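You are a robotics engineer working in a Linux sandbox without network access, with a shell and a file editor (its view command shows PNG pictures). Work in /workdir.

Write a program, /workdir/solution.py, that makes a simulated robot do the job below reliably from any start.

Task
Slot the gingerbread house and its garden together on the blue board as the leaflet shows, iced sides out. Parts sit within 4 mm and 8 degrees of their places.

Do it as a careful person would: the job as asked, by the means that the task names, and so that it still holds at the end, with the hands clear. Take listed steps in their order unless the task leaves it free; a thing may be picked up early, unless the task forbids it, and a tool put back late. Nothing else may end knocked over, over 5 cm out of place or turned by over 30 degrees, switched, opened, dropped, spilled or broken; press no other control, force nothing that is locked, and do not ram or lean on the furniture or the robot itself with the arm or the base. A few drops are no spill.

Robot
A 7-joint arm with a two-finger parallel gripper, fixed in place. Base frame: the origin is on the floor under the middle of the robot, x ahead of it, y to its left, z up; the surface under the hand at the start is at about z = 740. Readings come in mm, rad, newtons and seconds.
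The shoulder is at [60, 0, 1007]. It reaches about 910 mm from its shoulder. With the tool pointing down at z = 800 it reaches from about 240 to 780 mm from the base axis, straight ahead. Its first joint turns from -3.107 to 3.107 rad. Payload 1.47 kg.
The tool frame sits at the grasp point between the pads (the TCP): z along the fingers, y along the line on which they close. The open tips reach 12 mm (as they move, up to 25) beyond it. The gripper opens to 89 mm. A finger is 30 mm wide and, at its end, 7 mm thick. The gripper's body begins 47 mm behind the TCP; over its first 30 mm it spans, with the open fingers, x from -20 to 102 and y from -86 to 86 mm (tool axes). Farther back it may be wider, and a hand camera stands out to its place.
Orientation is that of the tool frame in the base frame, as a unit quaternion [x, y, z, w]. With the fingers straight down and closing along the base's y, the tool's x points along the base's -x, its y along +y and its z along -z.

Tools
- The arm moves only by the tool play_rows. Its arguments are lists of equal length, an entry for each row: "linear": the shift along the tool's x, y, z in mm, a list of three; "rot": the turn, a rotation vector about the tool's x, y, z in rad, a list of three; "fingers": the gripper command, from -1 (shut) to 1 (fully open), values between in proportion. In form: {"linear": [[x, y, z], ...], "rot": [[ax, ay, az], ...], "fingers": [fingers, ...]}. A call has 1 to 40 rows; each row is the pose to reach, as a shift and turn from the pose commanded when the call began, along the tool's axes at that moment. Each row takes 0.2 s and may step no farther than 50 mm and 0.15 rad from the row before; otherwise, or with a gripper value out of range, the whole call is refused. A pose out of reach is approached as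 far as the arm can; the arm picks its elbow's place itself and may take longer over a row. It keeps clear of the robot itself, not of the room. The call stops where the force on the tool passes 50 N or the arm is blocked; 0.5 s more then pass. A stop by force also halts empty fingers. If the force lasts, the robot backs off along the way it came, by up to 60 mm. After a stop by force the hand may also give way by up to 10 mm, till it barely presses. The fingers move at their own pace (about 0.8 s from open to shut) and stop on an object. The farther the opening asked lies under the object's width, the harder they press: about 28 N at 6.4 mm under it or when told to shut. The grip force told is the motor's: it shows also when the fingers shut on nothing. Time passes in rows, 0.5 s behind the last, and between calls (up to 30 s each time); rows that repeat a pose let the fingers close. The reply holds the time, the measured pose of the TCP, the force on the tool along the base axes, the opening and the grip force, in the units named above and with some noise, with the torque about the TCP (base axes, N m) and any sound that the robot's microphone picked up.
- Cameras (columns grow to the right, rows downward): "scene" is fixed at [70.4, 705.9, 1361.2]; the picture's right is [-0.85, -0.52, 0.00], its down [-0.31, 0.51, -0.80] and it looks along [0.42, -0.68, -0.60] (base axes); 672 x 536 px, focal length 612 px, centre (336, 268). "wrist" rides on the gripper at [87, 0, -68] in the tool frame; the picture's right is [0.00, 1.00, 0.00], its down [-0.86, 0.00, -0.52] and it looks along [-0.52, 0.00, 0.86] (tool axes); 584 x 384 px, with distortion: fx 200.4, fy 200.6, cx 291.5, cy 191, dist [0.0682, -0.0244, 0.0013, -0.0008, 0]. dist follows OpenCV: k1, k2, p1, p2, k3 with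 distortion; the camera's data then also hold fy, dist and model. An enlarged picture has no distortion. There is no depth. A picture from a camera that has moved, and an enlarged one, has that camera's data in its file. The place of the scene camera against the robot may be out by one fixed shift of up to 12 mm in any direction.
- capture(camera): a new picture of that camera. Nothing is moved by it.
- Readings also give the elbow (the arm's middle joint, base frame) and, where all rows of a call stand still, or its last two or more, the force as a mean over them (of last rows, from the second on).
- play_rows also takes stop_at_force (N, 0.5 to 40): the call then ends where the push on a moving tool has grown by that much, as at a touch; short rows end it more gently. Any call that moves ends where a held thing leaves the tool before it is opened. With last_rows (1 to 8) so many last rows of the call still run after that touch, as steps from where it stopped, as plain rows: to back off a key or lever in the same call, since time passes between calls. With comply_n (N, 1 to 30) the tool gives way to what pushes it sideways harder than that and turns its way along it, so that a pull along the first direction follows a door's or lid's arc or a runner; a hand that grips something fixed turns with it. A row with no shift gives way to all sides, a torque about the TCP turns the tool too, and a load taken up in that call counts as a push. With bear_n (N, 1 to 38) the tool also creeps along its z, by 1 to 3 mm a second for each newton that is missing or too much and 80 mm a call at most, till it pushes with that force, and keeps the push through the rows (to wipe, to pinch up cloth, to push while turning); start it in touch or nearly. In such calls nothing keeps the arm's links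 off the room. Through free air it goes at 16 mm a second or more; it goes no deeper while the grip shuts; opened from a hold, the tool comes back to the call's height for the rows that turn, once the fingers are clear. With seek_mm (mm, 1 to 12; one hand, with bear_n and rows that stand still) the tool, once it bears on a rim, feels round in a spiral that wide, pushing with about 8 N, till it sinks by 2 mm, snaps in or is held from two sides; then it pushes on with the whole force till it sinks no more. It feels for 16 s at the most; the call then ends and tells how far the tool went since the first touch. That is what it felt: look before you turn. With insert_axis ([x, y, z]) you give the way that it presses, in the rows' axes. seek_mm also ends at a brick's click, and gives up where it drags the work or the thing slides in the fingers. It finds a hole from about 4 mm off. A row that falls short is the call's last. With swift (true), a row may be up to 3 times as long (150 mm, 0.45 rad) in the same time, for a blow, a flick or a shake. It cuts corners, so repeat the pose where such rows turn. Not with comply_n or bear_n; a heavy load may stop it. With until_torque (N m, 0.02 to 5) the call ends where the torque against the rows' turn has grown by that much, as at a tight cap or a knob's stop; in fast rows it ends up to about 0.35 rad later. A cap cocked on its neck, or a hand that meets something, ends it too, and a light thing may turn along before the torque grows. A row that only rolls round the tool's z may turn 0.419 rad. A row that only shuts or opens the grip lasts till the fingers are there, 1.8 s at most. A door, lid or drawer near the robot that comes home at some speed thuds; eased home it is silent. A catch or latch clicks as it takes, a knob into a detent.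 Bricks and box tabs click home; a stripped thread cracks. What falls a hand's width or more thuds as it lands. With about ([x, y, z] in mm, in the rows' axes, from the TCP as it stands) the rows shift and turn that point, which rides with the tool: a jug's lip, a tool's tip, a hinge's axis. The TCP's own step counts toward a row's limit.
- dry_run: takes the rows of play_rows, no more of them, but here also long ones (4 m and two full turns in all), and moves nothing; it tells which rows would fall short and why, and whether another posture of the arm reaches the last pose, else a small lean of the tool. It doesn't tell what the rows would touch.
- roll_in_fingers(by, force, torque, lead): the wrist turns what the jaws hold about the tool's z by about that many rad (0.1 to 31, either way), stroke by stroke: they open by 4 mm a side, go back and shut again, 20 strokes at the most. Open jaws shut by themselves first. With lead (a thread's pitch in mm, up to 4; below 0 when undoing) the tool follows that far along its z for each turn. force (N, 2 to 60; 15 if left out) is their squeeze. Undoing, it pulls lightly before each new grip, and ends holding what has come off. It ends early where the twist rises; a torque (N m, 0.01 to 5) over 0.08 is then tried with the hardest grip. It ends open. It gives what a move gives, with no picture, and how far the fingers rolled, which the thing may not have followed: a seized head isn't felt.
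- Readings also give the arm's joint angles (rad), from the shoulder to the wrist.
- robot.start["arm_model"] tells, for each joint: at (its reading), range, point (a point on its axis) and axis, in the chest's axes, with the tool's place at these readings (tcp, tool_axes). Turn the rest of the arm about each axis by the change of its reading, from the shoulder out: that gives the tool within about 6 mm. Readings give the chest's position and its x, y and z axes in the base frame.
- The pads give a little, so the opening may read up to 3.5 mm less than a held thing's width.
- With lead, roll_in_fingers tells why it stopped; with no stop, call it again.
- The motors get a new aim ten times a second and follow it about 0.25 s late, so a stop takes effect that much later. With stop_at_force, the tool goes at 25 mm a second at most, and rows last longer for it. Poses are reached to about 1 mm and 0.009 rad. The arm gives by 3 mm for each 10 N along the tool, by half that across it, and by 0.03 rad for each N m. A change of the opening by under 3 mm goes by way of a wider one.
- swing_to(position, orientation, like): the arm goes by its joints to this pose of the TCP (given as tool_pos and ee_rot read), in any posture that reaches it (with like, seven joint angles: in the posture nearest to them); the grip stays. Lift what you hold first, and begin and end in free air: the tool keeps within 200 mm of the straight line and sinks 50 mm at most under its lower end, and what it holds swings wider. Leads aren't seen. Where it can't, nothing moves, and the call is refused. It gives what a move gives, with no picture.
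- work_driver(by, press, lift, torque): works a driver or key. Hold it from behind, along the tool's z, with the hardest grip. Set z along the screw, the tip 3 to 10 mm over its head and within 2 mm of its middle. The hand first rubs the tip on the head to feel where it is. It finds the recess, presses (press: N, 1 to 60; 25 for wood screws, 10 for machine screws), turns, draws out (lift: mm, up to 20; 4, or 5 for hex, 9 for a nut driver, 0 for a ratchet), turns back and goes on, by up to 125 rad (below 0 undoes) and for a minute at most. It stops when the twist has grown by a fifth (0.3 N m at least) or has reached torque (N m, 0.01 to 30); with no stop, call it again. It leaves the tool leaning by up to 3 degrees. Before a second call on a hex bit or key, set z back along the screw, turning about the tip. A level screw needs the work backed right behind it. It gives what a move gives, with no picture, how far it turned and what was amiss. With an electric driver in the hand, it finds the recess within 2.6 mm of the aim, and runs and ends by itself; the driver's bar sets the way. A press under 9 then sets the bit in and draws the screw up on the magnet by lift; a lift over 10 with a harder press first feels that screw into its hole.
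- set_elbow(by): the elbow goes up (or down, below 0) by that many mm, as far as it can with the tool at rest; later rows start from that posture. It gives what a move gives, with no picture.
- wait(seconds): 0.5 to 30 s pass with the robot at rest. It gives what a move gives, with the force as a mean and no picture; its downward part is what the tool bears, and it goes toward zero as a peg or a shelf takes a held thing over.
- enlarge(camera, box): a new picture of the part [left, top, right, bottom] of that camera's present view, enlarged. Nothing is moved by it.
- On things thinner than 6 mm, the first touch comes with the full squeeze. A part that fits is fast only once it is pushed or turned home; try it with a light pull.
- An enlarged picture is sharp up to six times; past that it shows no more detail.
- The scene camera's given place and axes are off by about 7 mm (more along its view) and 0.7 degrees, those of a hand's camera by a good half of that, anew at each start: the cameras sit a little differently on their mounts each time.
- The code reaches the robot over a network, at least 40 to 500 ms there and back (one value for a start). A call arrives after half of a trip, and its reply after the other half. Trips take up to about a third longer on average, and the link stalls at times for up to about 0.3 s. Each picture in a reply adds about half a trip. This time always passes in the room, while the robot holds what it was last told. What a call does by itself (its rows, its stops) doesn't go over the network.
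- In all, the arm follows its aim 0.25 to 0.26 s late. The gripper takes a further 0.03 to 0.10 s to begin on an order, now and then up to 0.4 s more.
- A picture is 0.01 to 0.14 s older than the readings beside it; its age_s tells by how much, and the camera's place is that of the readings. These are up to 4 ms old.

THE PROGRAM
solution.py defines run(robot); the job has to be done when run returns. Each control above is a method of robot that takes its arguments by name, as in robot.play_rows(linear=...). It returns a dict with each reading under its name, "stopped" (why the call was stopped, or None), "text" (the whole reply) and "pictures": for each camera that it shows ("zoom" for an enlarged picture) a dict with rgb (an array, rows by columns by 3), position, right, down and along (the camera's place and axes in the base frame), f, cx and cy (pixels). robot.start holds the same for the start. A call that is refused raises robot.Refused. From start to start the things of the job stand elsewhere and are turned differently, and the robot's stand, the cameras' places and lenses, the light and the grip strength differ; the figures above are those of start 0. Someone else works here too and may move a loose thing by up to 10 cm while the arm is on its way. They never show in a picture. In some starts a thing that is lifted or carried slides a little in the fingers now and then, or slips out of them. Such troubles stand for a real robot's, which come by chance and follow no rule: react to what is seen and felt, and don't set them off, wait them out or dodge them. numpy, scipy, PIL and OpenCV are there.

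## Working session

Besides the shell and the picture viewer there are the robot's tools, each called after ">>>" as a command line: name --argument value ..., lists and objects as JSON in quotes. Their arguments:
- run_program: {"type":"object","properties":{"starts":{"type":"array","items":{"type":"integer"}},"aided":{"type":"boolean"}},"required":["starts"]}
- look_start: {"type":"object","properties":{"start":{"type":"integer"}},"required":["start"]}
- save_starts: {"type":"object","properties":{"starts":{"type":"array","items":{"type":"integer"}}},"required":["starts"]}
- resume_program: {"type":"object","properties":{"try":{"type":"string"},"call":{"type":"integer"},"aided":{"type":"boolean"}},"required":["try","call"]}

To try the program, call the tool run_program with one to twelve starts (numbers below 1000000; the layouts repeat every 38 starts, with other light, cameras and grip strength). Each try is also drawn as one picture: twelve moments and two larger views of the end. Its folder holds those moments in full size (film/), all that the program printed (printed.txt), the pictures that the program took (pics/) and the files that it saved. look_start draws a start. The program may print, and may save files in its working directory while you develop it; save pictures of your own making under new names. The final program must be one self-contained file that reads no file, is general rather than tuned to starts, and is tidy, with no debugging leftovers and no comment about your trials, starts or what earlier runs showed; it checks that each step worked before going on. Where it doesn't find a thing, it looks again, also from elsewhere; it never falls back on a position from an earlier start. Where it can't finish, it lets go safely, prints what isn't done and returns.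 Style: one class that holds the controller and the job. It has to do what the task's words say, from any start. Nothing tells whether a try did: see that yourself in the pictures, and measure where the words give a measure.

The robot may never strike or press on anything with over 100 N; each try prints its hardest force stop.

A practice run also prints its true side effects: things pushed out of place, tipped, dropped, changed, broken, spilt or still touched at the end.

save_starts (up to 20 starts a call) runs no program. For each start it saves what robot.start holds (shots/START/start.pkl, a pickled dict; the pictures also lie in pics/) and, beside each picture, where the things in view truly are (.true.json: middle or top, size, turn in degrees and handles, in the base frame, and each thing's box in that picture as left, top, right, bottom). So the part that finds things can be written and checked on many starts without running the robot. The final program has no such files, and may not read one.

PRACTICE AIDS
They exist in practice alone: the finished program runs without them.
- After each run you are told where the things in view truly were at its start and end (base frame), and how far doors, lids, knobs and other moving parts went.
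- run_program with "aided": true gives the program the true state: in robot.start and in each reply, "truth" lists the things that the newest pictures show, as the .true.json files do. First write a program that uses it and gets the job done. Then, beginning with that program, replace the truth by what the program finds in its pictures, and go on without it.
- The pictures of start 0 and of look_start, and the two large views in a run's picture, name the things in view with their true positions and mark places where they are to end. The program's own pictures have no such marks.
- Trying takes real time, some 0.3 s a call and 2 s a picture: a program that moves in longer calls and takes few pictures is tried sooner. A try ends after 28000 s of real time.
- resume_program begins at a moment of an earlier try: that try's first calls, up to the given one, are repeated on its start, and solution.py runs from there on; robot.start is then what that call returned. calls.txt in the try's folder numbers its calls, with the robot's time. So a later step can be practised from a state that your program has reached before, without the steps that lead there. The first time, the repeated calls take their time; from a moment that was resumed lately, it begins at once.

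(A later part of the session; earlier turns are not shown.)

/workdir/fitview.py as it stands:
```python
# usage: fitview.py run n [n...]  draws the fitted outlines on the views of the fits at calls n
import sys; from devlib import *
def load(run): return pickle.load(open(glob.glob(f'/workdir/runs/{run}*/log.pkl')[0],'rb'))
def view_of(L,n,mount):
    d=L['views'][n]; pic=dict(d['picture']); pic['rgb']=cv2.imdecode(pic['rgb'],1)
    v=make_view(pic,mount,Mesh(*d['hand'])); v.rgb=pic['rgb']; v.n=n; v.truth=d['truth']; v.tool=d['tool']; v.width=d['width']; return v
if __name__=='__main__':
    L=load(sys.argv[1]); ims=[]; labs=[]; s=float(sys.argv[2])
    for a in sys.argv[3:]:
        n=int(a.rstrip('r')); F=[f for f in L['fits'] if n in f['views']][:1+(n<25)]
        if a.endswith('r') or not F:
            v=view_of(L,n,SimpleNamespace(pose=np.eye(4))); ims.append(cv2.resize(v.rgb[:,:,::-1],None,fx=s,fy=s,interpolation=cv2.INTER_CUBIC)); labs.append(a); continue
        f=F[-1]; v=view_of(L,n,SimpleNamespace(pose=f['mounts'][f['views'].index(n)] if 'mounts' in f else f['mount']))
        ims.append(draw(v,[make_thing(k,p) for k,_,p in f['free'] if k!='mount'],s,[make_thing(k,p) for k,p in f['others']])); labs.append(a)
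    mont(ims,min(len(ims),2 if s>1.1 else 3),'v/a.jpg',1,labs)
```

```bash
cd /workdir; ls; wc -l src/*; cat build.sh; cat t32.py; ls runs | tail -20
```

```text
b_all.py
base.py
board_x.pkl
brief.sh
build.sh
bundle.py
cal.pkl
devfit.py
devlib.py
ed.py
exp_base.py
f1.txt
f2.txt
fitview.py
mont.py
pics
plot.py
rect.py
runs
search_dev.py
shapes_dev.py
sheet.py
shots
solution.py
src
src_v1
src_v2
src_v3
src_v4
start0
sup.py
t1.py
t10.py
t11.py
t12.py
t13.py
t14.py
t15.py
t16.py
t17.py
t18.py
t19.py
t2.py
t20.py
t21.py
t22.py
t23.py
t24.py
t25.py
t26.py
t27.py
t28.py
t29.py
t3.py
t30.py
t31.py
t32.py
t4.py
t5.py
t6.py
t7.py
t8.py
t9.py
v
views.sh
   185 src/a_mesh.py
    83 src/b_kit.py
    77 src/c_kin.py
    72 src/d_hand.py
    27 src/drop.txt
   260 src/e_vision.py
   221 src/f_find.py
   245 src/g_steps.py
   790 src/h_job.py
    41 src/trace.txt
    87 src/z_dev.py
  2088 total
#!/bin/bash
# ./build.sh [dev [SHARE SEED]]
cd /workdir
cat src/[a-h]_*.py > solution.py
if [ "$1" = dev ]; then SHARE=$2 SEED=$3 python - <<'PY'
import os
extra=open('/workdir/src/trace.txt').read()
if os.environ['SHARE']: extra+=open('/workdir/src/drop.txt').read().replace('SHARE',os.environ['SHARE']).replace('SEED',os.environ['SEED'] or '0')
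t=open('/workdir/src/z_dev.py').read().replace("exec(open('/workdir/src/trace.txt').read())", extra)
open('/workdir/solution.py','a').write(t)
PY
fi
python -c "import solution" && wc -l solution.py
from fitview import *
L=load(sys.argv[1]); mount=SimpleNamespace(pose=np.eye(4)); V=[view_of(L,n,mount) for n in sorted(L['views']) if n<13 and not L['views'][n]['scene']]
_fit=fit
def fit(v,free,o,d):
    _fit(v,free,o,d); t=free[0].body; print('   ',t.kind,t.pose[:3,3],round(bearing_of(t.pose[:,0])),'%.2f %.0f'%(t.support,t.merit))
known=[]
for kind in ('board','wall rack','garden rack'):
    t=make_thing(kind,np.eye(4)); g=grouped(t,rack_parts(t)); t.pose=find_solid(V,g,known,740); known+=[t,*rack_parts(t)]
031_start28
031_start29
032_start30
032_start31
032_start32
032_start33
032_start34
032_start35
032_start36
032_start37
033_start39
033_start43
033_start46
033_start47
033_start50
033_start54
033_start67
033_start68
033_start70
033_start75
```

```bash
cd /workdir; cat src/a_*.py src/b_*.py
```

```text
from collections import namedtuple
from contextlib import contextmanager
from functools import lru_cache
from itertools import combinations, product
from types import SimpleNamespace

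import cv2
import numpy as np
from scipy.ndimage import binary_erosion, gaussian_filter, gaussian_filter1d, maximum_filter
from scipy.spatial import cKDTree
from scipy.spatial.transform import Rotation


# ---------------------------------------------------------------- poses (4 x 4 matrices, mm)

def pose(position=(0, 0, 0), rotation=None):
    matrix = np.eye(4)
    matrix[:3, 3] = position
    if rotation is not None:
        matrix[:3, :3] = rotation
    return matrix


def shift(x=0.0, y=0.0, z=0.0):
    return pose((x, y, z))


def turn(axis, degrees):
    return pose(rotation=Rotation.from_euler(axis, degrees, degrees=True).as_matrix())


def nudge(six):
    """The pose of a shift (mm) and a rotation vector (rad)."""
    return pose(six[:3], Rotation.from_rotvec(six[3:]).as_matrix())


def as_six(matrix):
    return np.r_[matrix[:3, 3], Rotation.from_matrix(matrix[:3, :3]).as_rotvec()]


def inverse(matrix):
    return pose(-matrix[:3, :3].T @ matrix[:3, 3], matrix[:3, :3].T)


def apply(matrix, points):
    return np.asarray(points, float) @ matrix[:3, :3].T + matrix[:3, 3]


def unit(vectors):
    return vectors / np.maximum(np.linalg.norm(vectors, axis=-1, keepdims=True), 1e-12)


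def bearing_of(vector):
    """The direction of a vector on the level, in degrees from the base's x."""
    return np.degrees(np.arctan2(vector[1], vector[0]))


def slanted(spot, bearing, slope):
    """A direction that leans from the vertical; at the bearing 0 it leans from the robot toward a spot."""
    return apply(turn("z", bearing_of(spot) + bearing), (slope, 0, 1))


def gap_between(a, b):
    """Distance (mm) and angle (degrees) between two poses."""
    six = as_six(inverse(a) @ b)
    return np.linalg.norm(six[:3]), np.degrees(np.linalg.norm(six[3:]))


# ---------------------------------------------------------------- solids

TABLE, BLUE, WHITE, WOOD, BISCUIT, GREEN, RED, BLACK = range(8)

# triangles with their colours; edges with the normals of the two faces that meet there
Mesh = namedtuple("Mesh", "triangles colours edges flanks")


def triangulate(ring):
    """Cuts a flat polygon into triangles by clipping its ears."""
    normal = np.cross(ring, np.roll(ring, -1, axis=0)).sum(axis=0)
    left, triangles = list(range(len(ring))), []
    while len(left) > 3:
        for k in range(len(left)):
            ear = [left[k - 1], left[k], left[(k + 1) % len(left)]]
            corners, others = ring[ear], ring[[i for i in left if i not in ear]]
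            sides = np.roll(corners, -1, axis=0) - corners
            inside = (np.cross(sides[:, None], others - corners[:, None]) @ normal >= 0).all(axis=0)
            if np.cross(sides[0], sides[1]) @ normal > 0 and not inside.any():
                break
        triangles.append(ear)
        del left[k]
    return triangles + [left]


def loft(rings, colour, closed=True):
    """The solid through flat rings of equally many corners, each anticlockwise seen from the next one."""
    rings = np.asarray(rings, float)
    count, size = rings.shape[:2]
    points = rings.reshape(-1, 3)
    faces = [[r * size + i, r * size + (i + 1) % size, (r + 1) * size + (i + 1) % size, (r + 1) * size + i]
             for r in range(count - 1) for i in range(size)]
    if closed:
        faces += [list(range(size))[::-1], list(range((count - 1) * size, count * size))]
    triangles, flanks = [], {}
    for face in faces:
        ring = points[face]
        normal = unit(np.cross(ring, np.roll(ring, -1, axis=0)).sum(axis=0))
        triangles += [ring[t] for t in (triangulate(ring) if len(face) > 4 else ([0, 1, 2], [0, 2, 3]))]
        for a, b in zip(face, face[1:] + face[:1]):
            flanks.setdefault((min(a, b), max(a, b)), []).append(normal)
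    return Mesh(np.array(triangles), np.full(len(triangles), colour), points[np.array(list(flanks))],
                np.array([(normals[0], normals[-1] * (1 if len(normals) > 1 else -1)) for normals in flanks.values()]))


def join(meshes):
    return Mesh(*(np.concatenate(fields) for fields in zip(*meshes)))


def moved(mesh, matrix):
    return Mesh(apply(matrix, mesh.triangles), mesh.colours, apply(matrix, mesh.edges), mesh.flanks @ matrix[:3, :3].T)


def block(x, y, length, width, foot, top, colour, bevel=0.0):
    """An upright box with its middle at x, y and a bevel round its top."""
    def ring(inset, z):
        return [(x + sx * (length / 2 - inset), y + sy * (width / 2 - inset), z)
                for sx, sy in ((-1, -1), (1, -1), (1, 1), (-1, 1))]
    return loft([ring(0, foot), ring(0, top - bevel)] + ([ring(bevel, top)] if bevel else []), colour)


def slab(length, width, thickness, radius, colour):
    """A box with rounded edges, the middle of its top at the origin."""
    def ring(inset, z):
        cut = 0.59 * (radius - inset) + 0.1
        half = [(length / 2 - inset, cut + inset - width / 2), (length / 2 - inset, width / 2 - inset - cut),
                (length / 2 - inset - cut, width / 2 - inset), (cut + inset - length / 2, width / 2 - inset)]
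        return [(side * x, side * y, z) for side in (1, -1) for x, y in half]
    arc = [(radius * (1 - np.sin(t)), radius * (1 - np.cos(t))) for t in np.radians((0, 30, 60, 90))]
    lower = [ring(inset, rise - thickness) for inset, rise in arc]
    return loft(lower + [ring(inset, -drop) for inset, drop in arc[::-1]], colour)


def lathe(profile, colour, x=0.0, y=0.0, sides=16, closed=True):
    """A turned solid from (radius, height) pairs."""
    angles = (np.arange(sides) + 0.5) * 2 * np.pi / sides
    return loft([np.c_[x + r * np.cos(angles), y + r * np.sin(angles), np.full(sides, z)] for r, z in profile],
                colour, closed)


def plate(half_outline, colour, thickness=6.5):
    """An upright plate from the right half of its outline (x, z), given from the foot up. Its iced face looks to -y.

    The plates are 7 mm thick, but look thinner with their rounded edges.
    """
    outline = list(half_outline) + [(-x, z) for x, z in half_outline[::-1] if x]
    return loft([[(x, y, z) for x, z in outline] for y in (thickness / 2, -thickness / 2)], colour)


def bounds(mesh):
    """The lowest and the highest corner of the box round a mesh."""
    return np.array([mesh.edges.min(axis=(0, 1)), mesh.edges.max(axis=(0, 1))])


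def lattice(low, high, spacing):
    """Evenly spaced points that fill a box."""
    return np.stack(np.mgrid[tuple(slice(a, b, spacing) for a, b in zip(low, high))], axis=-1)


def cast(mesh, origin, rays):
    """What rays from one point meet first: distance (in ray lengths), colour and face normal."""
    corners = (mesh.triangles - origin).astype(np.float32)
    normals = np.cross(corners[:, 1] - corners[:, 0], corners[:, 2] - corners[:, 0])
    heights = (normals * corners[:, 0]).sum(axis=1)
    facing = heights < 0
    corners, normals, heights, colours = corners[facing], normals[facing], heights[facing], mesh.colours[facing]
    distance, colour, normal = np.full(len(rays), np.inf), np.full(len(rays), TABLE), np.zeros((len(rays), 3))
    rays = rays.astype(np.float32)
    within = np.ones((len(rays), len(corners)), bool)
    for k in range(3):
        within &= rays @ np.cross(corners[:, k], corners[:, k - 1]).T >= 0
    ray, face = np.nonzero(within)
    reach = heights[face] / np.minimum((rays[ray] * normals[face]).sum(axis=1), -1e-9)
    order = np.argsort(-reach)
    ray, face = ray[order], face[order]
    distance[ray], colour[ray], normal[ray] = reach[order], colours[face], unit(normals[face])
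    return distance, colour, normal


# ---------------------------------------------------------------- the kit

SLOPE = 35.0                      # of the roof, degrees
PEG = np.array([37.6, 77.7])      # foot of a gable's peg (x, z)
BALL_RADIUS, STICK_LENGTH = 11.4, 56.5      # the length is taken from the ball's middle


def gable_outline():
    up, out = (np.array([-np.cos(np.radians(SLOPE)), np.sin(np.radians(SLOPE))]),
               np.array([np.sin(np.radians(SLOPE)), np.cos(np.radians(SLOPE))]))
    peg = [tuple(PEG + a * up + b * out) for a, b in
           ((-4.6, 0), (-4.6, 10), (-2.8, 13.5), (2.8, 13.5), (4.6, 10), (4.6, 0))]
    return [(34, 0), (35.5, 3), (35.5, 35), (44.5, 35), (44.5, 3), (46, 0), (60, 0), (60, 62),
            *peg, (6, 99.8), (4.4, 96.5), (4.4, 86)]


def board_mesh():
    parts = [slab(260.5, 190.8, 10.3, 4.9, BLUE)]
    rails = [(-30, -33.3, 42, 5)]
    for s in (-1, 1):
        rails += [(-30 + s * 18.4, -27.8, 5, 6), (76, -66 + s * 6.5, 56, 5), (76 + s * 39.3, -66, 5, 12),
                  (86 + s * 33.3, 35, 5, 12)]
        for t in (-1, 1):
            rails += [(-30 + s * 40 + t * 6.5, 22, 5, 54), (-30 + s * 40, 22 + t * 61.3, 12, 5),
                      (86 + s * 16.5, 35 + t * 6.5, 15, 5)]
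        parts.append(lathe([(9.2, 0), (7.7, 15.8), (3, 15.8), (3, 0)], WHITE, -30 + s * 36, -68, closed=False))
    return join(parts + [block(x, y, length + 0.8, width + 0.8, 0, 12, WHITE, 1.9) for x, y, length, width in rails])


def rack_mesh(slots, sockets=()):
    rails = [block(x, y + s * 7.2, length, 5, 0, 12, WOOD, 2) for _, x, y, length in slots for s in (-1, 1)]
    return join([block(0, 0, 150, 220, -10, 0, WOOD, 2), *rails,
                 *(lathe([(9, 0), (7, 16)], WOOD, x, y) for x, y in sockets)])


def roof_mesh():
    outline = [(0, -60), (38, -60), (38, 60), (0, 60), (0, 45.3), (5.9, 45.3), (5.9, 34.7), (0, 34.7),
               (0, -34.7), (5.9, -34.7), (5.9, -45.3), (0, -45.3)]
    half = loft([[(x, y, z) for x, y in outline] for z in (0, 7)], BISCUIT)
    return join([half, moved(half, turn("z", 180)), lathe([(10.5, 7), (10.3, 19.2), (7.6, 24.2), (3, 26)], RED)])


def lollipop_mesh():
    """The ball's middle is the origin and the stick points along -z."""
    borders = (167, 153, 125.6, 108.3, 81, 64, 35, 2)
    bands = [lathe([(BALL_RADIUS * np.sin(t), BALL_RADIUS * np.cos(t)) for t in np.radians(np.linspace(low, high, 3))],
                   RED if k % 2 else WHITE, closed=False) for k, (low, high) in enumerate(zip(borders, borders[1:]))]
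    stick = lathe([(1, -STICK_LENGTH), (2.1, 1 - STICK_LENGTH), (2.5, 2.5 - STICK_LENGTH), (2.5, -11)], WHITE, sides=10)
    return join([*bands, stick])


TREE_SIDE = [(30, 0), (30, 14), (21, 30), (26, 30), (15, 52), (20, 52)]

# What stands in the racks: (kind, x, y, length of the rails).
SLOTS = {
    "wall rack": [("wall", 0, -90, 54), ("wall", 0, -33, 54), ("gable", 0, 27.5, 54), ("gable", 0, 88, 54)],
    "garden rack": [("door", -53, -90, 24), ("fence", 30, -90, 52), ("ridge", 0, -33, 52),
                    ("short tree", -40, 27, 44), ("tall tree", 40, 27, 44)],
}

MESHES = {
    "board": board_mesh(),
    "wall rack": rack_mesh(SLOTS["wall rack"]),
    "garden rack": rack_mesh(SLOTS["garden rack"], [(-36, 85), (36, 85)]),
    "wall": plate([(58, 0), (58, 68), (46, 68), (44.5, 65), (44.5, 34), (35.5, 34), (35.5, 65), (34, 68)], BISCUIT),
    "gable": plate(gable_outline(), BISCUIT),
    "ridge": plate([(34, 0), (35.4, 3.5), (35.4, 6), (44.6, 6), (44.6, 3.5), (46, 0), (54, 0), (54, 36), (12, 36),
                    (12, 60), (15, 60), (15, 68)], BISCUIT),
    "door": plate([(14.9, 0.1), *((14.9 * np.cos(t), 35 + 14.9 * np.sin(t)) for t in np.radians(range(0, 90, 15))),
                   (0, 49.9)], RED),
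    "fence": plate([(36, 0), (36, 30), (27, 40), (18, 30), (9, 40), (0, 30)], BISCUIT),
    "short tree": plate([*TREE_SIDE, (15, 60), (6, 60), (4.4, 57), (4.4, 30)], GREEN),
    "tall tree": plate([(4.4, 31), (4.4, 3), (6, 0), *TREE_SIDE, (0, 84)], GREEN),
    "roof": roof_mesh(),
    "lollipop": lollipop_mesh(),
}


def plate_frame(kind):
    """A frame in the middle plane of a flat part, with its y across that plane."""
    return shift(z=3.5) @ turn("x", 90) if kind == "roof" else np.eye(4)
```

```bash
cd /workdir; cat src/c_*.py src/d_*.py src/e_*.py
```

```text
# ---------------------------------------------------------------- the arm's kinematics

def forward(model, joints):
    """For n joint vectors: the tool's poses (n, 4, 4) and each joint's point and axis (n, 7, 3)."""
    joints = np.atleast_2d(joints)
    rotation, offset = np.tile(np.eye(3), (len(joints), 1, 1)), np.zeros((len(joints), 3))
    points, axes = [], []
    for k in range(7):
        points.append(rotation @ model.points[k] + offset)
        axes.append(rotation @ model.axes[k])
        angle = (joints[:, k] - model.at[k])[:, None, None]
        skew = np.cross(np.eye(3), model.axes[k])
        rotation = rotation @ (np.eye(3) + np.sin(angle) * skew + (1 - np.cos(angle)) * (skew @ skew))
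        offset = points[-1] - rotation @ model.points[k]
    tools = np.tile(np.eye(4), (len(joints), 1, 1))
    tools[:, :3, :3], tools[:, :3, 3] = rotation @ model.tool[:3, :3], rotation @ model.tool[:3, 3] + offset
    return tools, np.stack(points, axis=1), np.stack(axes, axis=1)


def solve_joints(model, goals, joints, steps=40):
    """Joint vectors for n tool poses, near the given ones and off the joints' ends, and each one's miss (mm)."""
    joints, lever = np.array(joints, float), 300.0
    low, high = model.range.T
    for step in range(steps + 1):
        tools, points, axes = forward(model, joints)
        twist = Rotation.from_matrix(goals[:, :3, :3] @ tools[:, :3, :3].transpose(0, 2, 1)).as_rotvec()
        error = np.c_[(goals[:, :3, 3] - tools[:, :3, 3]) / lever, twist]
        if step == steps:
            return joints, np.linalg.norm(error, axis=1) * lever
        jacobian = np.concatenate([np.cross(axes, tools[:, None, :3, 3] - points) / lever, axes], axis=2)
        wish = 0.6 * (np.clip(joints, low + 0.45, high - 0.45) - joints)
        wish[:, [2, 4]] -= 0.08 * joints[:, [2, 4]]
        wish *= step < steps - 6
        rest = error - np.einsum("nk,nki->ni", wish, jacobian)
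        gram = jacobian.transpose(0, 2, 1) @ jacobian + 1e-3 * np.eye(6)
        change = wish + (jacobian @ np.linalg.solve(gram, rest[..., None]))[..., 0]
        change /= np.maximum(1, np.abs(change).max(axis=1, keepdims=True) / 0.4)
        joints = np.clip(joints + change, low + 0.03, high - 0.03)


def arm_model(start):
    given, chest = start["arm_model"], pose(start["chest position"], np.array(start["chest axes"]).T)
    tool = pose(given["tcp"], Rotation.from_matrix(np.array(given["tool_axes"]).T).as_matrix())
    return SimpleNamespace(at=np.array(given["at"]), range=np.array(given["range"]), tool=chest @ tool,
                           points=apply(chest, given["point"]), axes=unit(np.array(given["axis"]) @ chest[:3, :3].T))


def beyond_reach(model, tools):
    """By how many mm the arm is too short for tool poses (below 0: to spare)."""
    hub = tools[..., :3, 3] - 247 * tools[..., :3, 2] - model.points[1]
    along = (hub * tools[..., :3, 2]).sum(axis=-1)
    aside = np.sqrt(np.maximum((hub ** 2).sum(axis=-1) - along ** 2, 0))
    return np.hypot(along, aside - 76) - 649


def within_reach(model, tool, spare=14):
    """The tool pose, drawn toward the robot as far as it takes to reach it."""
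    inward = np.r_[unit(model.points[1, :2] - tool[:2, 3]), 0]
    tools = np.tile(tool, (100, 1, 1))
    tools[:, :3, 3] += np.arange(100)[:, None] * 4 * inward
    return tools[(beyond_reach(model, tools) < -spare).argmax()]


def posture(model, tool, near=None):
    """The handiest joint angles for a tool pose, and their cost (infinite if there are none)."""
    bearing = np.arctan2(*(tool[:2, 3] - 150 * tool[:2, 2] - model.points[1, :2])[::-1])
    seeds = [(bearing + swivel, 0.2, -swivel, 1.8, 0, 1.2, roll)
             for swivel, roll in product((0, -0.6, 0.6), (-2.3, 0, 2.3))]
    joints, short = solve_joints(model, np.tile(tool, (len(seeds), 1, 1)), seeds)
    margins = np.minimum(joints - model.range[:, 0], model.range[:, 1] - joints)
    costs = 0.4 * np.abs(joints[:, [2, 4]]).sum(axis=1) + 5 * np.maximum(0.35 - margins, 0).sum(axis=1)
    if near is not None:
        costs += 0.1 * np.abs(joints - near).sum(axis=1)
    costs[short > 1.5] = np.inf
    return joints[costs.argmin()], costs.min()


# ---------------------------------------------------------------- the hand

DOWN = turn("y", 180)       # the tool with its fingers down and its camera toward the robot
UP = np.array([0.0, 0.0, 1.0])
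WIDEST = 89.0


def tip_depth(opening):
    """How far the fingertips reach beyond the TCP."""
    return np.sqrt(55 ** 2 - (opening / 2 - 8.5) ** 2) - 29.6


def hand_boxes(opening):
    """The hand as boxes (lowest and highest corner, tool frame). The first four are the fingers."""
    half, tip = opening / 2, tip_depth(opening)
    wide = 55 + 0.75 * half
    fingers = [((-16, half, tip - 40), (16, half + 7, tip)), ((-9, half, tip - 44), (9, half + 14, tip - 8))]
    links = [((-14, half + 7, -47), (14, half + 14 + (wide - half - 14) * k / 3, tip - 43 + (k - 1) * (1 - tip) / 3))
             for k in (1, 2, 3)] + [((-14, 0, -75), (14, wide, -47))]
    boxes = [box for low, high in fingers + links
             for box in ((low, high), ((low[0], -high[1], low[2]), (high[0], -low[1], high[2])))]
    return np.array(boxes + [((-26, -51, -80), (26, 51, -47)), ((-38, -51, -160), (38, 51, -80)),
                             ((-58, -17, -122), (-33, 17, -82)), ((-48, -48, -290), (48, 48, -160)),
                             ((72, -28, -101), (110, 28, -62)), ((36, -15, -128), (84, 15, -90))], float)


def hand_mesh(opening, whole=False):
    """The whole hand, or as much of it as its own camera can see."""
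    return join([block(*(low + high)[:2] / 2, *(high - low)[:2], low[2], high[2], BLACK)
                 for low, high in hand_boxes(opening)[:None if whole else -5]])


def box_corners(boxes):
    return np.concatenate([np.where(high, boxes[:, 1], boxes[:, 0]) for high in product((False, True), repeat=3)])


HAND_CORNERS = box_corners(hand_boxes(30))


def box_gaps(boxes, points):
    """For each box the least distance to any of some points, along the boxes' axes; 30 mm at the most."""
    points = points[((points > boxes.min(axis=(0, 1)) - 30) & (points < boxes.max(axis=(0, 1)) + 30)).all(axis=1)]
    return np.maximum(boxes[:, None, 0] - points, points - boxes[:, None, 1]).max(axis=2).min(axis=1, initial=30)


def surface_points(mesh, spacing):
    """Points all over a mesh, closer together along its edges."""
    a, b, c = mesh.triangles.transpose(1, 0, 2)
    areas = np.linalg.norm(np.cross(b - a, c - a), axis=1) / 2
    chance = np.random.default_rng(0)
    faces = chance.choice(len(areas), int(areas.sum() / spacing ** 2), p=areas / areas.sum())
    inner = (mesh.triangles[faces] * chance.dirichlet((1, 1, 1), len(faces))[..., None]).sum(axis=1)
    rims = [np.linspace(p, q, int(2 * np.linalg.norm(q - p) / spacing) + 1, endpoint=False) for p, q in mesh.edges]
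    points = np.concatenate([inner, *rims])
    return points[np.unique((2 * points / spacing).round(), axis=0, return_index=True)[1]]


def arm_line(model, joints):
    """The bends of the arm's middle line. It runs round the side of the shoulder, the elbow and the wrist."""
    _, (points,), (axes,) = forward(model, joints)
    asides = ((1, 0), (1, 95), (3, 95), (3, -10), (5, 60), (5, -10), (6, 0))
    return np.array([points[k] - aside * axes[k] for k, aside in asides])


def arm_mesh(model, joints):
    """The arm's links as thick rods."""
    bends = arm_line(model, joints)
    return join([moved(lathe([(30, -70), (70, -30), (70, length + 30), (30, length + 70)], BLACK, sides=8),
                       pose(a, Rotation.align_vectors([b - a], [UP])[0].as_matrix()))
                 for a, b in zip(bends, bends[1:]) for length in [np.linalg.norm(b - a)]])


# ---------------------------------------------------------------- pictures

# For each colour: log(red / green), log(blue / green) and log(brightness), all taken against the table.
PALETTE = np.array([(0, 0, 0), (-0.33, 0.19, 0), (0, 0, 0.3), (0.14, -0.25, -0.1), (0.42, -0.45, -0.5),
                    (-0.44, -0.42, -0.5), (0.75, 0.08, -0.5), (0, 0, -1.2)], np.float32)
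CHANNEL_WEIGHTS = np.array([1, 1, 0.35], np.float32)


def make_thing(kind, place, mesh=None, base=None):
    """Something on the table; base is the rack or board that it stands in."""
    return SimpleNamespace(kind=kind, pose=place, mesh=mesh or MESHES[kind], base=base, lost=False, handled=False,
                           failed_grips=[], support=0.0, latest=0.0, merit=0.0)


def without(things, gone):
    return [thing for thing in things if all(thing is not other for other in gone)]


@contextmanager
def supposing(thing, place):
    """Lets a thing stand elsewhere for a while."""
    actual, thing.pose = thing.pose, place
    try:
        yield
    finally:
        thing.pose = actual


def extent(thing, margin):
    """The corners of a box round a thing."""
    return apply(thing.pose, box_corners(bounds(thing.mesh)[None] + [[-margin], [margin]]))


def world_mesh(things):
    return [moved(thing.mesh, thing.pose) for thing in things]


def camera_pose(picture):
    axes = np.array([picture["right"], picture["down"], picture["along"]]).T
    return pose(picture["position"], Rotation.from_matrix(axes).as_matrix())


def make_view(picture, mount, hand):
    """A picture with its camera. The mount's pose corrects the camera's given place; the hand is a mesh."""
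    logs = np.log(picture["rgb"].astype(np.float32) + 10)
    image = np.dstack([logs[..., 0] - logs[..., 1], logs[..., 2] - logs[..., 1], logs.mean(axis=2)])
    lit = image[image[..., 2] > np.percentile(image[..., 2], 90) - 1][::7]
    for spread in (0.16, 0.08):
        grey = lit[np.linalg.norm(lit[:, :2], axis=1) < spread]
        cast_off = np.median(grey, axis=0) if len(grey) > 50 else 0
        image, lit = image - cast_off, lit - cast_off
    return SimpleNamespace(image=image, given=camera_pose(picture), mount=mount, hand=hand, focal=picture["f"],
                           centre=np.array([picture["cx"], picture["cy"]]) - 0.5, size=np.array(image.shape[1::-1]))


def camera(view):
    return view.given @ view.mount.pose


def project(view, points):
    """Pixels and depths of points."""
    local = apply(inverse(camera(view)), points)
    return view.centre + view.focal * local[..., :2] / np.maximum(local[..., 2:], 1.0), local[..., 2]


def rays_through(view, pixels):
    """The camera's place, and rays of unit depth."""
    place = camera(view)
    return place[:3, 3], np.c_[(pixels - view.centre) / view.focal, np.ones(len(pixels))] @ place[:3, :3].T


def on_level(view, pixels, z):
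    origin, rays = rays_through(view, np.atleast_2d(pixels))
    return origin + rays * (z - origin[2]) / np.minimum(rays[:, 2:], -1e-6)


def in_picture(view, pixels, margin=0):
    return ((pixels >= margin) & (pixels <= view.size - 1 - margin)).all(axis=-1)


def colour_map(view):
    """The nearest colour of the palette for each pixel; white counts as table."""
    smooth = cv2.GaussianBlur(view.image, (0, 0), 0.8)
    strengths = np.array([1, 0.8, 1, 0.9, 0.9, 0.8, 0.6], np.float32)[:, None]
    labels = np.linalg.norm(smooth[..., None, :2] - PALETTE[:BLACK, :2] * strengths, axis=-1).argmin(axis=-1)
    return np.where((labels == TABLE) & (smooth[..., 2] < -0.8), BLACK, labels)


def shadow_map(view, meshes):
    """The pixels inside the convex outlines of meshes."""
    mask = np.zeros(view.image.shape[:2], np.uint8)
    for mesh in meshes:
        pixels, depth = project(view, mesh.edges.reshape(-1, 3))
        if (depth > 10).sum() > 2:
            cv2.fillConvexPoly(mask, cv2.convexHull(pixels[depth > 10].round().astype(np.int32)), 1)
    return cv2.dilate(mask, np.ones((5, 5), np.uint8)) > 0


def blobs(view, colours, known, z):
    """Patches of some colours outside the known meshes, as (spot, area in square mm) on the level z."""
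    mask = np.isin(colour_map(view), colours) & ~shadow_map(view, known)
    mask = cv2.morphologyEx(mask.astype(np.uint8), cv2.MORPH_CLOSE, np.ones((5, 5), np.uint8))
    _, _, stats, middles = cv2.connectedComponentsWithStats(mask)
    spots = on_level(view, middles[1:], z)
    return list(zip(spots, stats[1:, cv2.CC_STAT_AREA] * (project(view, spots)[1] / view.focal) ** 2))


def pixel_grid(view, mesh, count):
    """About so many pixels, spread evenly over the box round a mesh, and their spacing."""
    corners = project(view, mesh.edges.reshape(-1, 3))[0]
    low, high = corners.min(axis=0), corners.max(axis=0)
    step = max(1.0, np.sqrt(np.prod(high - low) / count))
    return np.mgrid[low[0]:high[0]:step, low[1]:high[1]:step].reshape(2, -1).T, step


def match(view, mesh, rest, spot, radius):
    """The likeliest poses of a mesh near a spot, judged by colour: its rest pose, turned about the vertical."""
    gains = np.full((8, 8), -1.0, np.float32)       # by expected and by seen colour
    gains[np.arange(8), np.arange(8)] = gains[WHITE, TABLE] = 1
    gains[BISCUIT, [WOOD, RED, TABLE]], gains[WOOD, BISCUIT], gains[:, BLACK] = (0.3, 0.3, -0.6), -0.2, 0
    labels = np.pad(colour_map(view), 1, constant_values=BLACK)
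    middle, depth = project(view, spot)
    offsets = np.mgrid[-1:1:21j, -1:1:21j].reshape(2, -1).T * radius * view.focal / depth
    scores, poses = [], []
    for yaw in range(0, 360, 8):
        guess = moved(mesh, shift(*spot) @ turn("z", yaw) @ rest)
        pixels, step = pixel_grid(view, guess, 900)
        colours = cast(guess, *rays_through(view, pixels))[1]
        pixels, colours = pixels[colours != TABLE], colours[colours != TABLE]
        columns, rows = np.clip(pixels + offsets[:, None] + 1.5, 0, view.size + 1).astype(int).transpose(2, 0, 1)
        score = gains[colours, labels[rows, columns]].sum(axis=1) * step ** 2
        scores.append(score.max())
        poses.append(shift(*on_level(view, middle + offsets[score.argmax()], spot[2])[0]) @ turn("z", yaw) @ rest)
    scores = np.array(scores)
    peaks = np.all([scores >= np.roll(scores, k) for k in range(-3, 4)], axis=0) & (scores > 0.6 * scores.max())
    return [poses[k] for k in np.argsort(-scores) if peaks[k]][:4]


# ---------------------------------------------------------------- fitting solids to the edges in pictures

def outline(view, mesh, scene):
    """Points on the edges of a mesh that show in a view of the scene, with the colours that meet there."""
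    origin = camera(view)[:3, 3]
    facing = ((mesh.edges[:, :1] - origin) * mesh.flanks).sum(axis=2) < 0
    sharp = (mesh.flanks[:, 0] * mesh.flanks[:, 1]).sum(axis=1) < 0.6
    edges = mesh.edges[(facing[:, 0] != facing[:, 1]) | (facing.all(axis=1) & sharp)]
    ends, depth = project(view, edges)
    lengths = np.linalg.norm(ends[:, 1] - ends[:, 0], axis=1) * (depth > 15).all(axis=1)
    spacing = np.clip(np.minimum(lengths, 400).sum() / 700, 4, 20)
    counts = np.minimum(np.diff(np.r_[0, np.floor(np.cumsum(lengths) / spacing)]), 150).astype(int)
    edge = np.repeat(np.arange(len(edges)), counts)
    along = (np.arange(len(edge)) - np.repeat(np.cumsum(counts) - counts, counts) + 0.5) / counts[edge]
    points = edges[edge, 0] + along[:, None] * (edges[edge, 1] - edges[edge, 0])
    pixels, depth = project(view, points)
    inside = in_picture(view, pixels, 4)
    points, pixels, depth = points[inside], pixels[inside], depth[inside]
    normals = unit(ends[edge[inside], 1] - ends[edge[inside], 0])[:, ::-1] * (-1, 1)
    hits = cast(scene, *rays_through(view, np.concatenate([pixels + k * normals for k in (0, -1.5, 1.5)])))
    (reach, _, _), (_, before, after), (_, face, next_face) = (np.split(field, 3) for field in hits)
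    shows = ((reach > depth - 0.7) & (before != BLACK) & (after != BLACK)
             & ((before != after) | ((face * next_face).sum(axis=1) < 0.6)))
    return SimpleNamespace(points=points[shows], pixels=pixels[shows], depth=depth[shows], normals=normals[shows],
                           change=unit((PALETTE[after] - PALETTE[before]) * CHANNEL_WEIGHTS)[shows])


def seek_edges(view, line, reach):
    """For each point of an outline: the offset (pixels) of the best fitting edge within reach, and its strength."""
    steps = np.arange(-reach - 3, reach + 4)
    profiles = 0
    for aside in (-1.5, 0, 1.5):
        grid = (line.pixels + aside * line.normals[:, ::-1] * (1, -1))[:, None] + steps[:, None] * line.normals[:, None]
        profiles += cv2.remap(view.image, grid.astype(np.float32), None, cv2.INTER_LINEAR,
                              borderMode=cv2.BORDER_REPLICATE) / 3
    slopes = gaussian_filter1d(profiles, 1.0, axis=1, order=1, mode="nearest") * CHANNEL_WEIGHTS
    response = np.where(line.change.any(axis=1)[:, None], (slopes * line.change[:, None]).sum(axis=2),
                        np.abs(slopes[..., 2]))
    left, middle, right = response[:, 2:-4], response[:, 3:-3], response[:, 4:-2]
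    peaks = np.where((middle >= left) & (middle >= right), middle, 0)
    best = np.arange(len(peaks)), (peaks * np.exp(-0.6 * (steps[3:-3] / reach) ** 2)).argmax(axis=1)
    bend = np.minimum(left[best] - 2 * middle[best] + right[best], -1e-9)
    return steps[3:-3][best[1]] + np.clip(0.5 * (left[best] - right[best]) / bend, -1, 1), peaks[best]


def edge_equations(view, thing, scene, free, doubt):
    """How the misses (pixels) along a thing's outline change with the poses of the free things and mounts."""
    line = outline(view, moved(thing.mesh, thing.pose), scene)
    if len(line.points) < 4:
        return None
    reach = int(np.clip(doubt * view.focal / np.median(line.depth), 3, 60))
    offsets, strength = seek_edges(view, line, reach)
    gradient = np.c_[line.normals * view.focal, ((view.centre - line.pixels) * line.normals).sum(axis=1)]
    gradient = gradient @ camera(view)[:3, :3].T / line.depth[:, None]
    jacobian = np.zeros((len(offsets), len(free), 6))
    for k, play in enumerate(free):
        if play.body is thing or play.body is view.mount:
            frame, sign = (thing.pose @ play.axes, 1) if play.body is thing else (camera(view), -1)
            jacobian[:, k] = sign * np.c_[gradient @ frame[:3, :3],
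                                          np.cross(line.points - frame[:3, 3], gradient) @ frame[:3, :3]]
    telling = line.change.any(axis=1)
    strength = np.clip(strength / 0.02, 0, 1) * (strength > 0.006)
    return SimpleNamespace(view=view, thing=thing, jacobian=jacobian.reshape(len(offsets), -1), offsets=offsets,
                           strength=strength, weights=strength * np.where(telling, 1, 0.3), telling=telling,
                           reach=reach)


def loose(body, spread, frame=None):
    """A thing or mount that may be off by the spread (mm, degrees) along and about a frame's axes, else the base's."""
    frame = shift(*body.pose[:3, 3]) if frame is None else frame
    return SimpleNamespace(body=body, axes=inverse(body.pose) @ frame, start=frame,
                           stiffness=1 / np.r_[spread[:3], np.radians(spread[3:])] ** 2)


def fit(views, free, others, doubt):
    """Moves loose things and camera mounts until the things' outlines lie on the edges in the views.

    The other things only hide them, and doubt (mm) tells how far off an edge may lie at first. Each loose thing gets
    its support: the share of its outline that the pictures bear out, in all views and in the latest one.
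    """
    things = [play.body for play in free if hasattr(play.body, "mesh")]
    fixed = world_mesh(without(others, things))
    stiffness = np.concatenate([play.stiffness for play in free])
    for doubt in [*np.geomspace(doubt, 1.0, 2 + int(np.log2(doubt) * 1.3)), 0.7]:
        meshes = fixed + world_mesh(things)
        scenes = [join(meshes + [view.hand]) for view in views]
        sets = [equations for (view, scene), thing in product(zip(views, scenes), things)
                if (equations := edge_equations(view, thing, scene, free, doubt))]
        if not sets:
            break
        jacobian, offsets, weights = (np.concatenate([getattr(equations, name) for equations in sets])
                                      for name in ("jacobian", "offsets", "weights"))
        reaches = np.concatenate([np.full(len(equations.offsets), equations.reach) for equations in sets])
        strayed = np.concatenate([as_six(inverse(play.start) @ play.body.pose @ play.axes) for play in free])
        change = np.zeros(len(strayed))
        for k in range(8):
            scale = np.maximum(0.7, reaches / 3 * 0.8 ** k)
            trust = jacobian.T * (0.3 * weights / (scale ** 2 + (jacobian @ change - offsets) ** 2))
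            change = np.linalg.solve(trust @ jacobian + np.diag(stiffness), trust @ offsets - stiffness * strayed)
        for play, step in zip(free, change.reshape(-1, 6)):
            play.body.pose = nudge(as_six(play.body.pose @ play.axes @ nudge(step) @ inverse(play.axes)))

    def support(chosen):
        hits = [((np.abs(equations.jacobian @ change - equations.offsets) < 0.5 + equations.reach / 3)
                 * equations.weights)[equations.telling] for equations in chosen]
        return sum(hit.sum() for hit in hits) / max(sum(map(len, hits)), 15)

    for thing in things:
        own = [equations for equations in sets if equations.thing is thing]
        thing.support, thing.latest = support(own), support([each for each in own if each.view is views[-1]])
        thing.merit = sum((each.strength * np.exp(-(each.jacobian @ change - each.offsets) ** 2) - 0.3).sum()
                          for each in own)


def slide_fit(views, thing, others, direction, distances, doubt):
    """Moves a thing along a direction to where it best fits the views; a long way has to fit clearly better."""
    trials = [make_thing(thing.kind, shift(*direction * distance) @ thing.pose) for distance in distances]
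    for trial in trials:
        fit(views, [loose(trial, doubt * np.repeat((0.6, 0.4), 3))], without(others, [thing]), doubt)
    thing.pose = trials[np.argmax([trial.merit for trial in trials] - 0.4 * np.abs(distances))].pose
```

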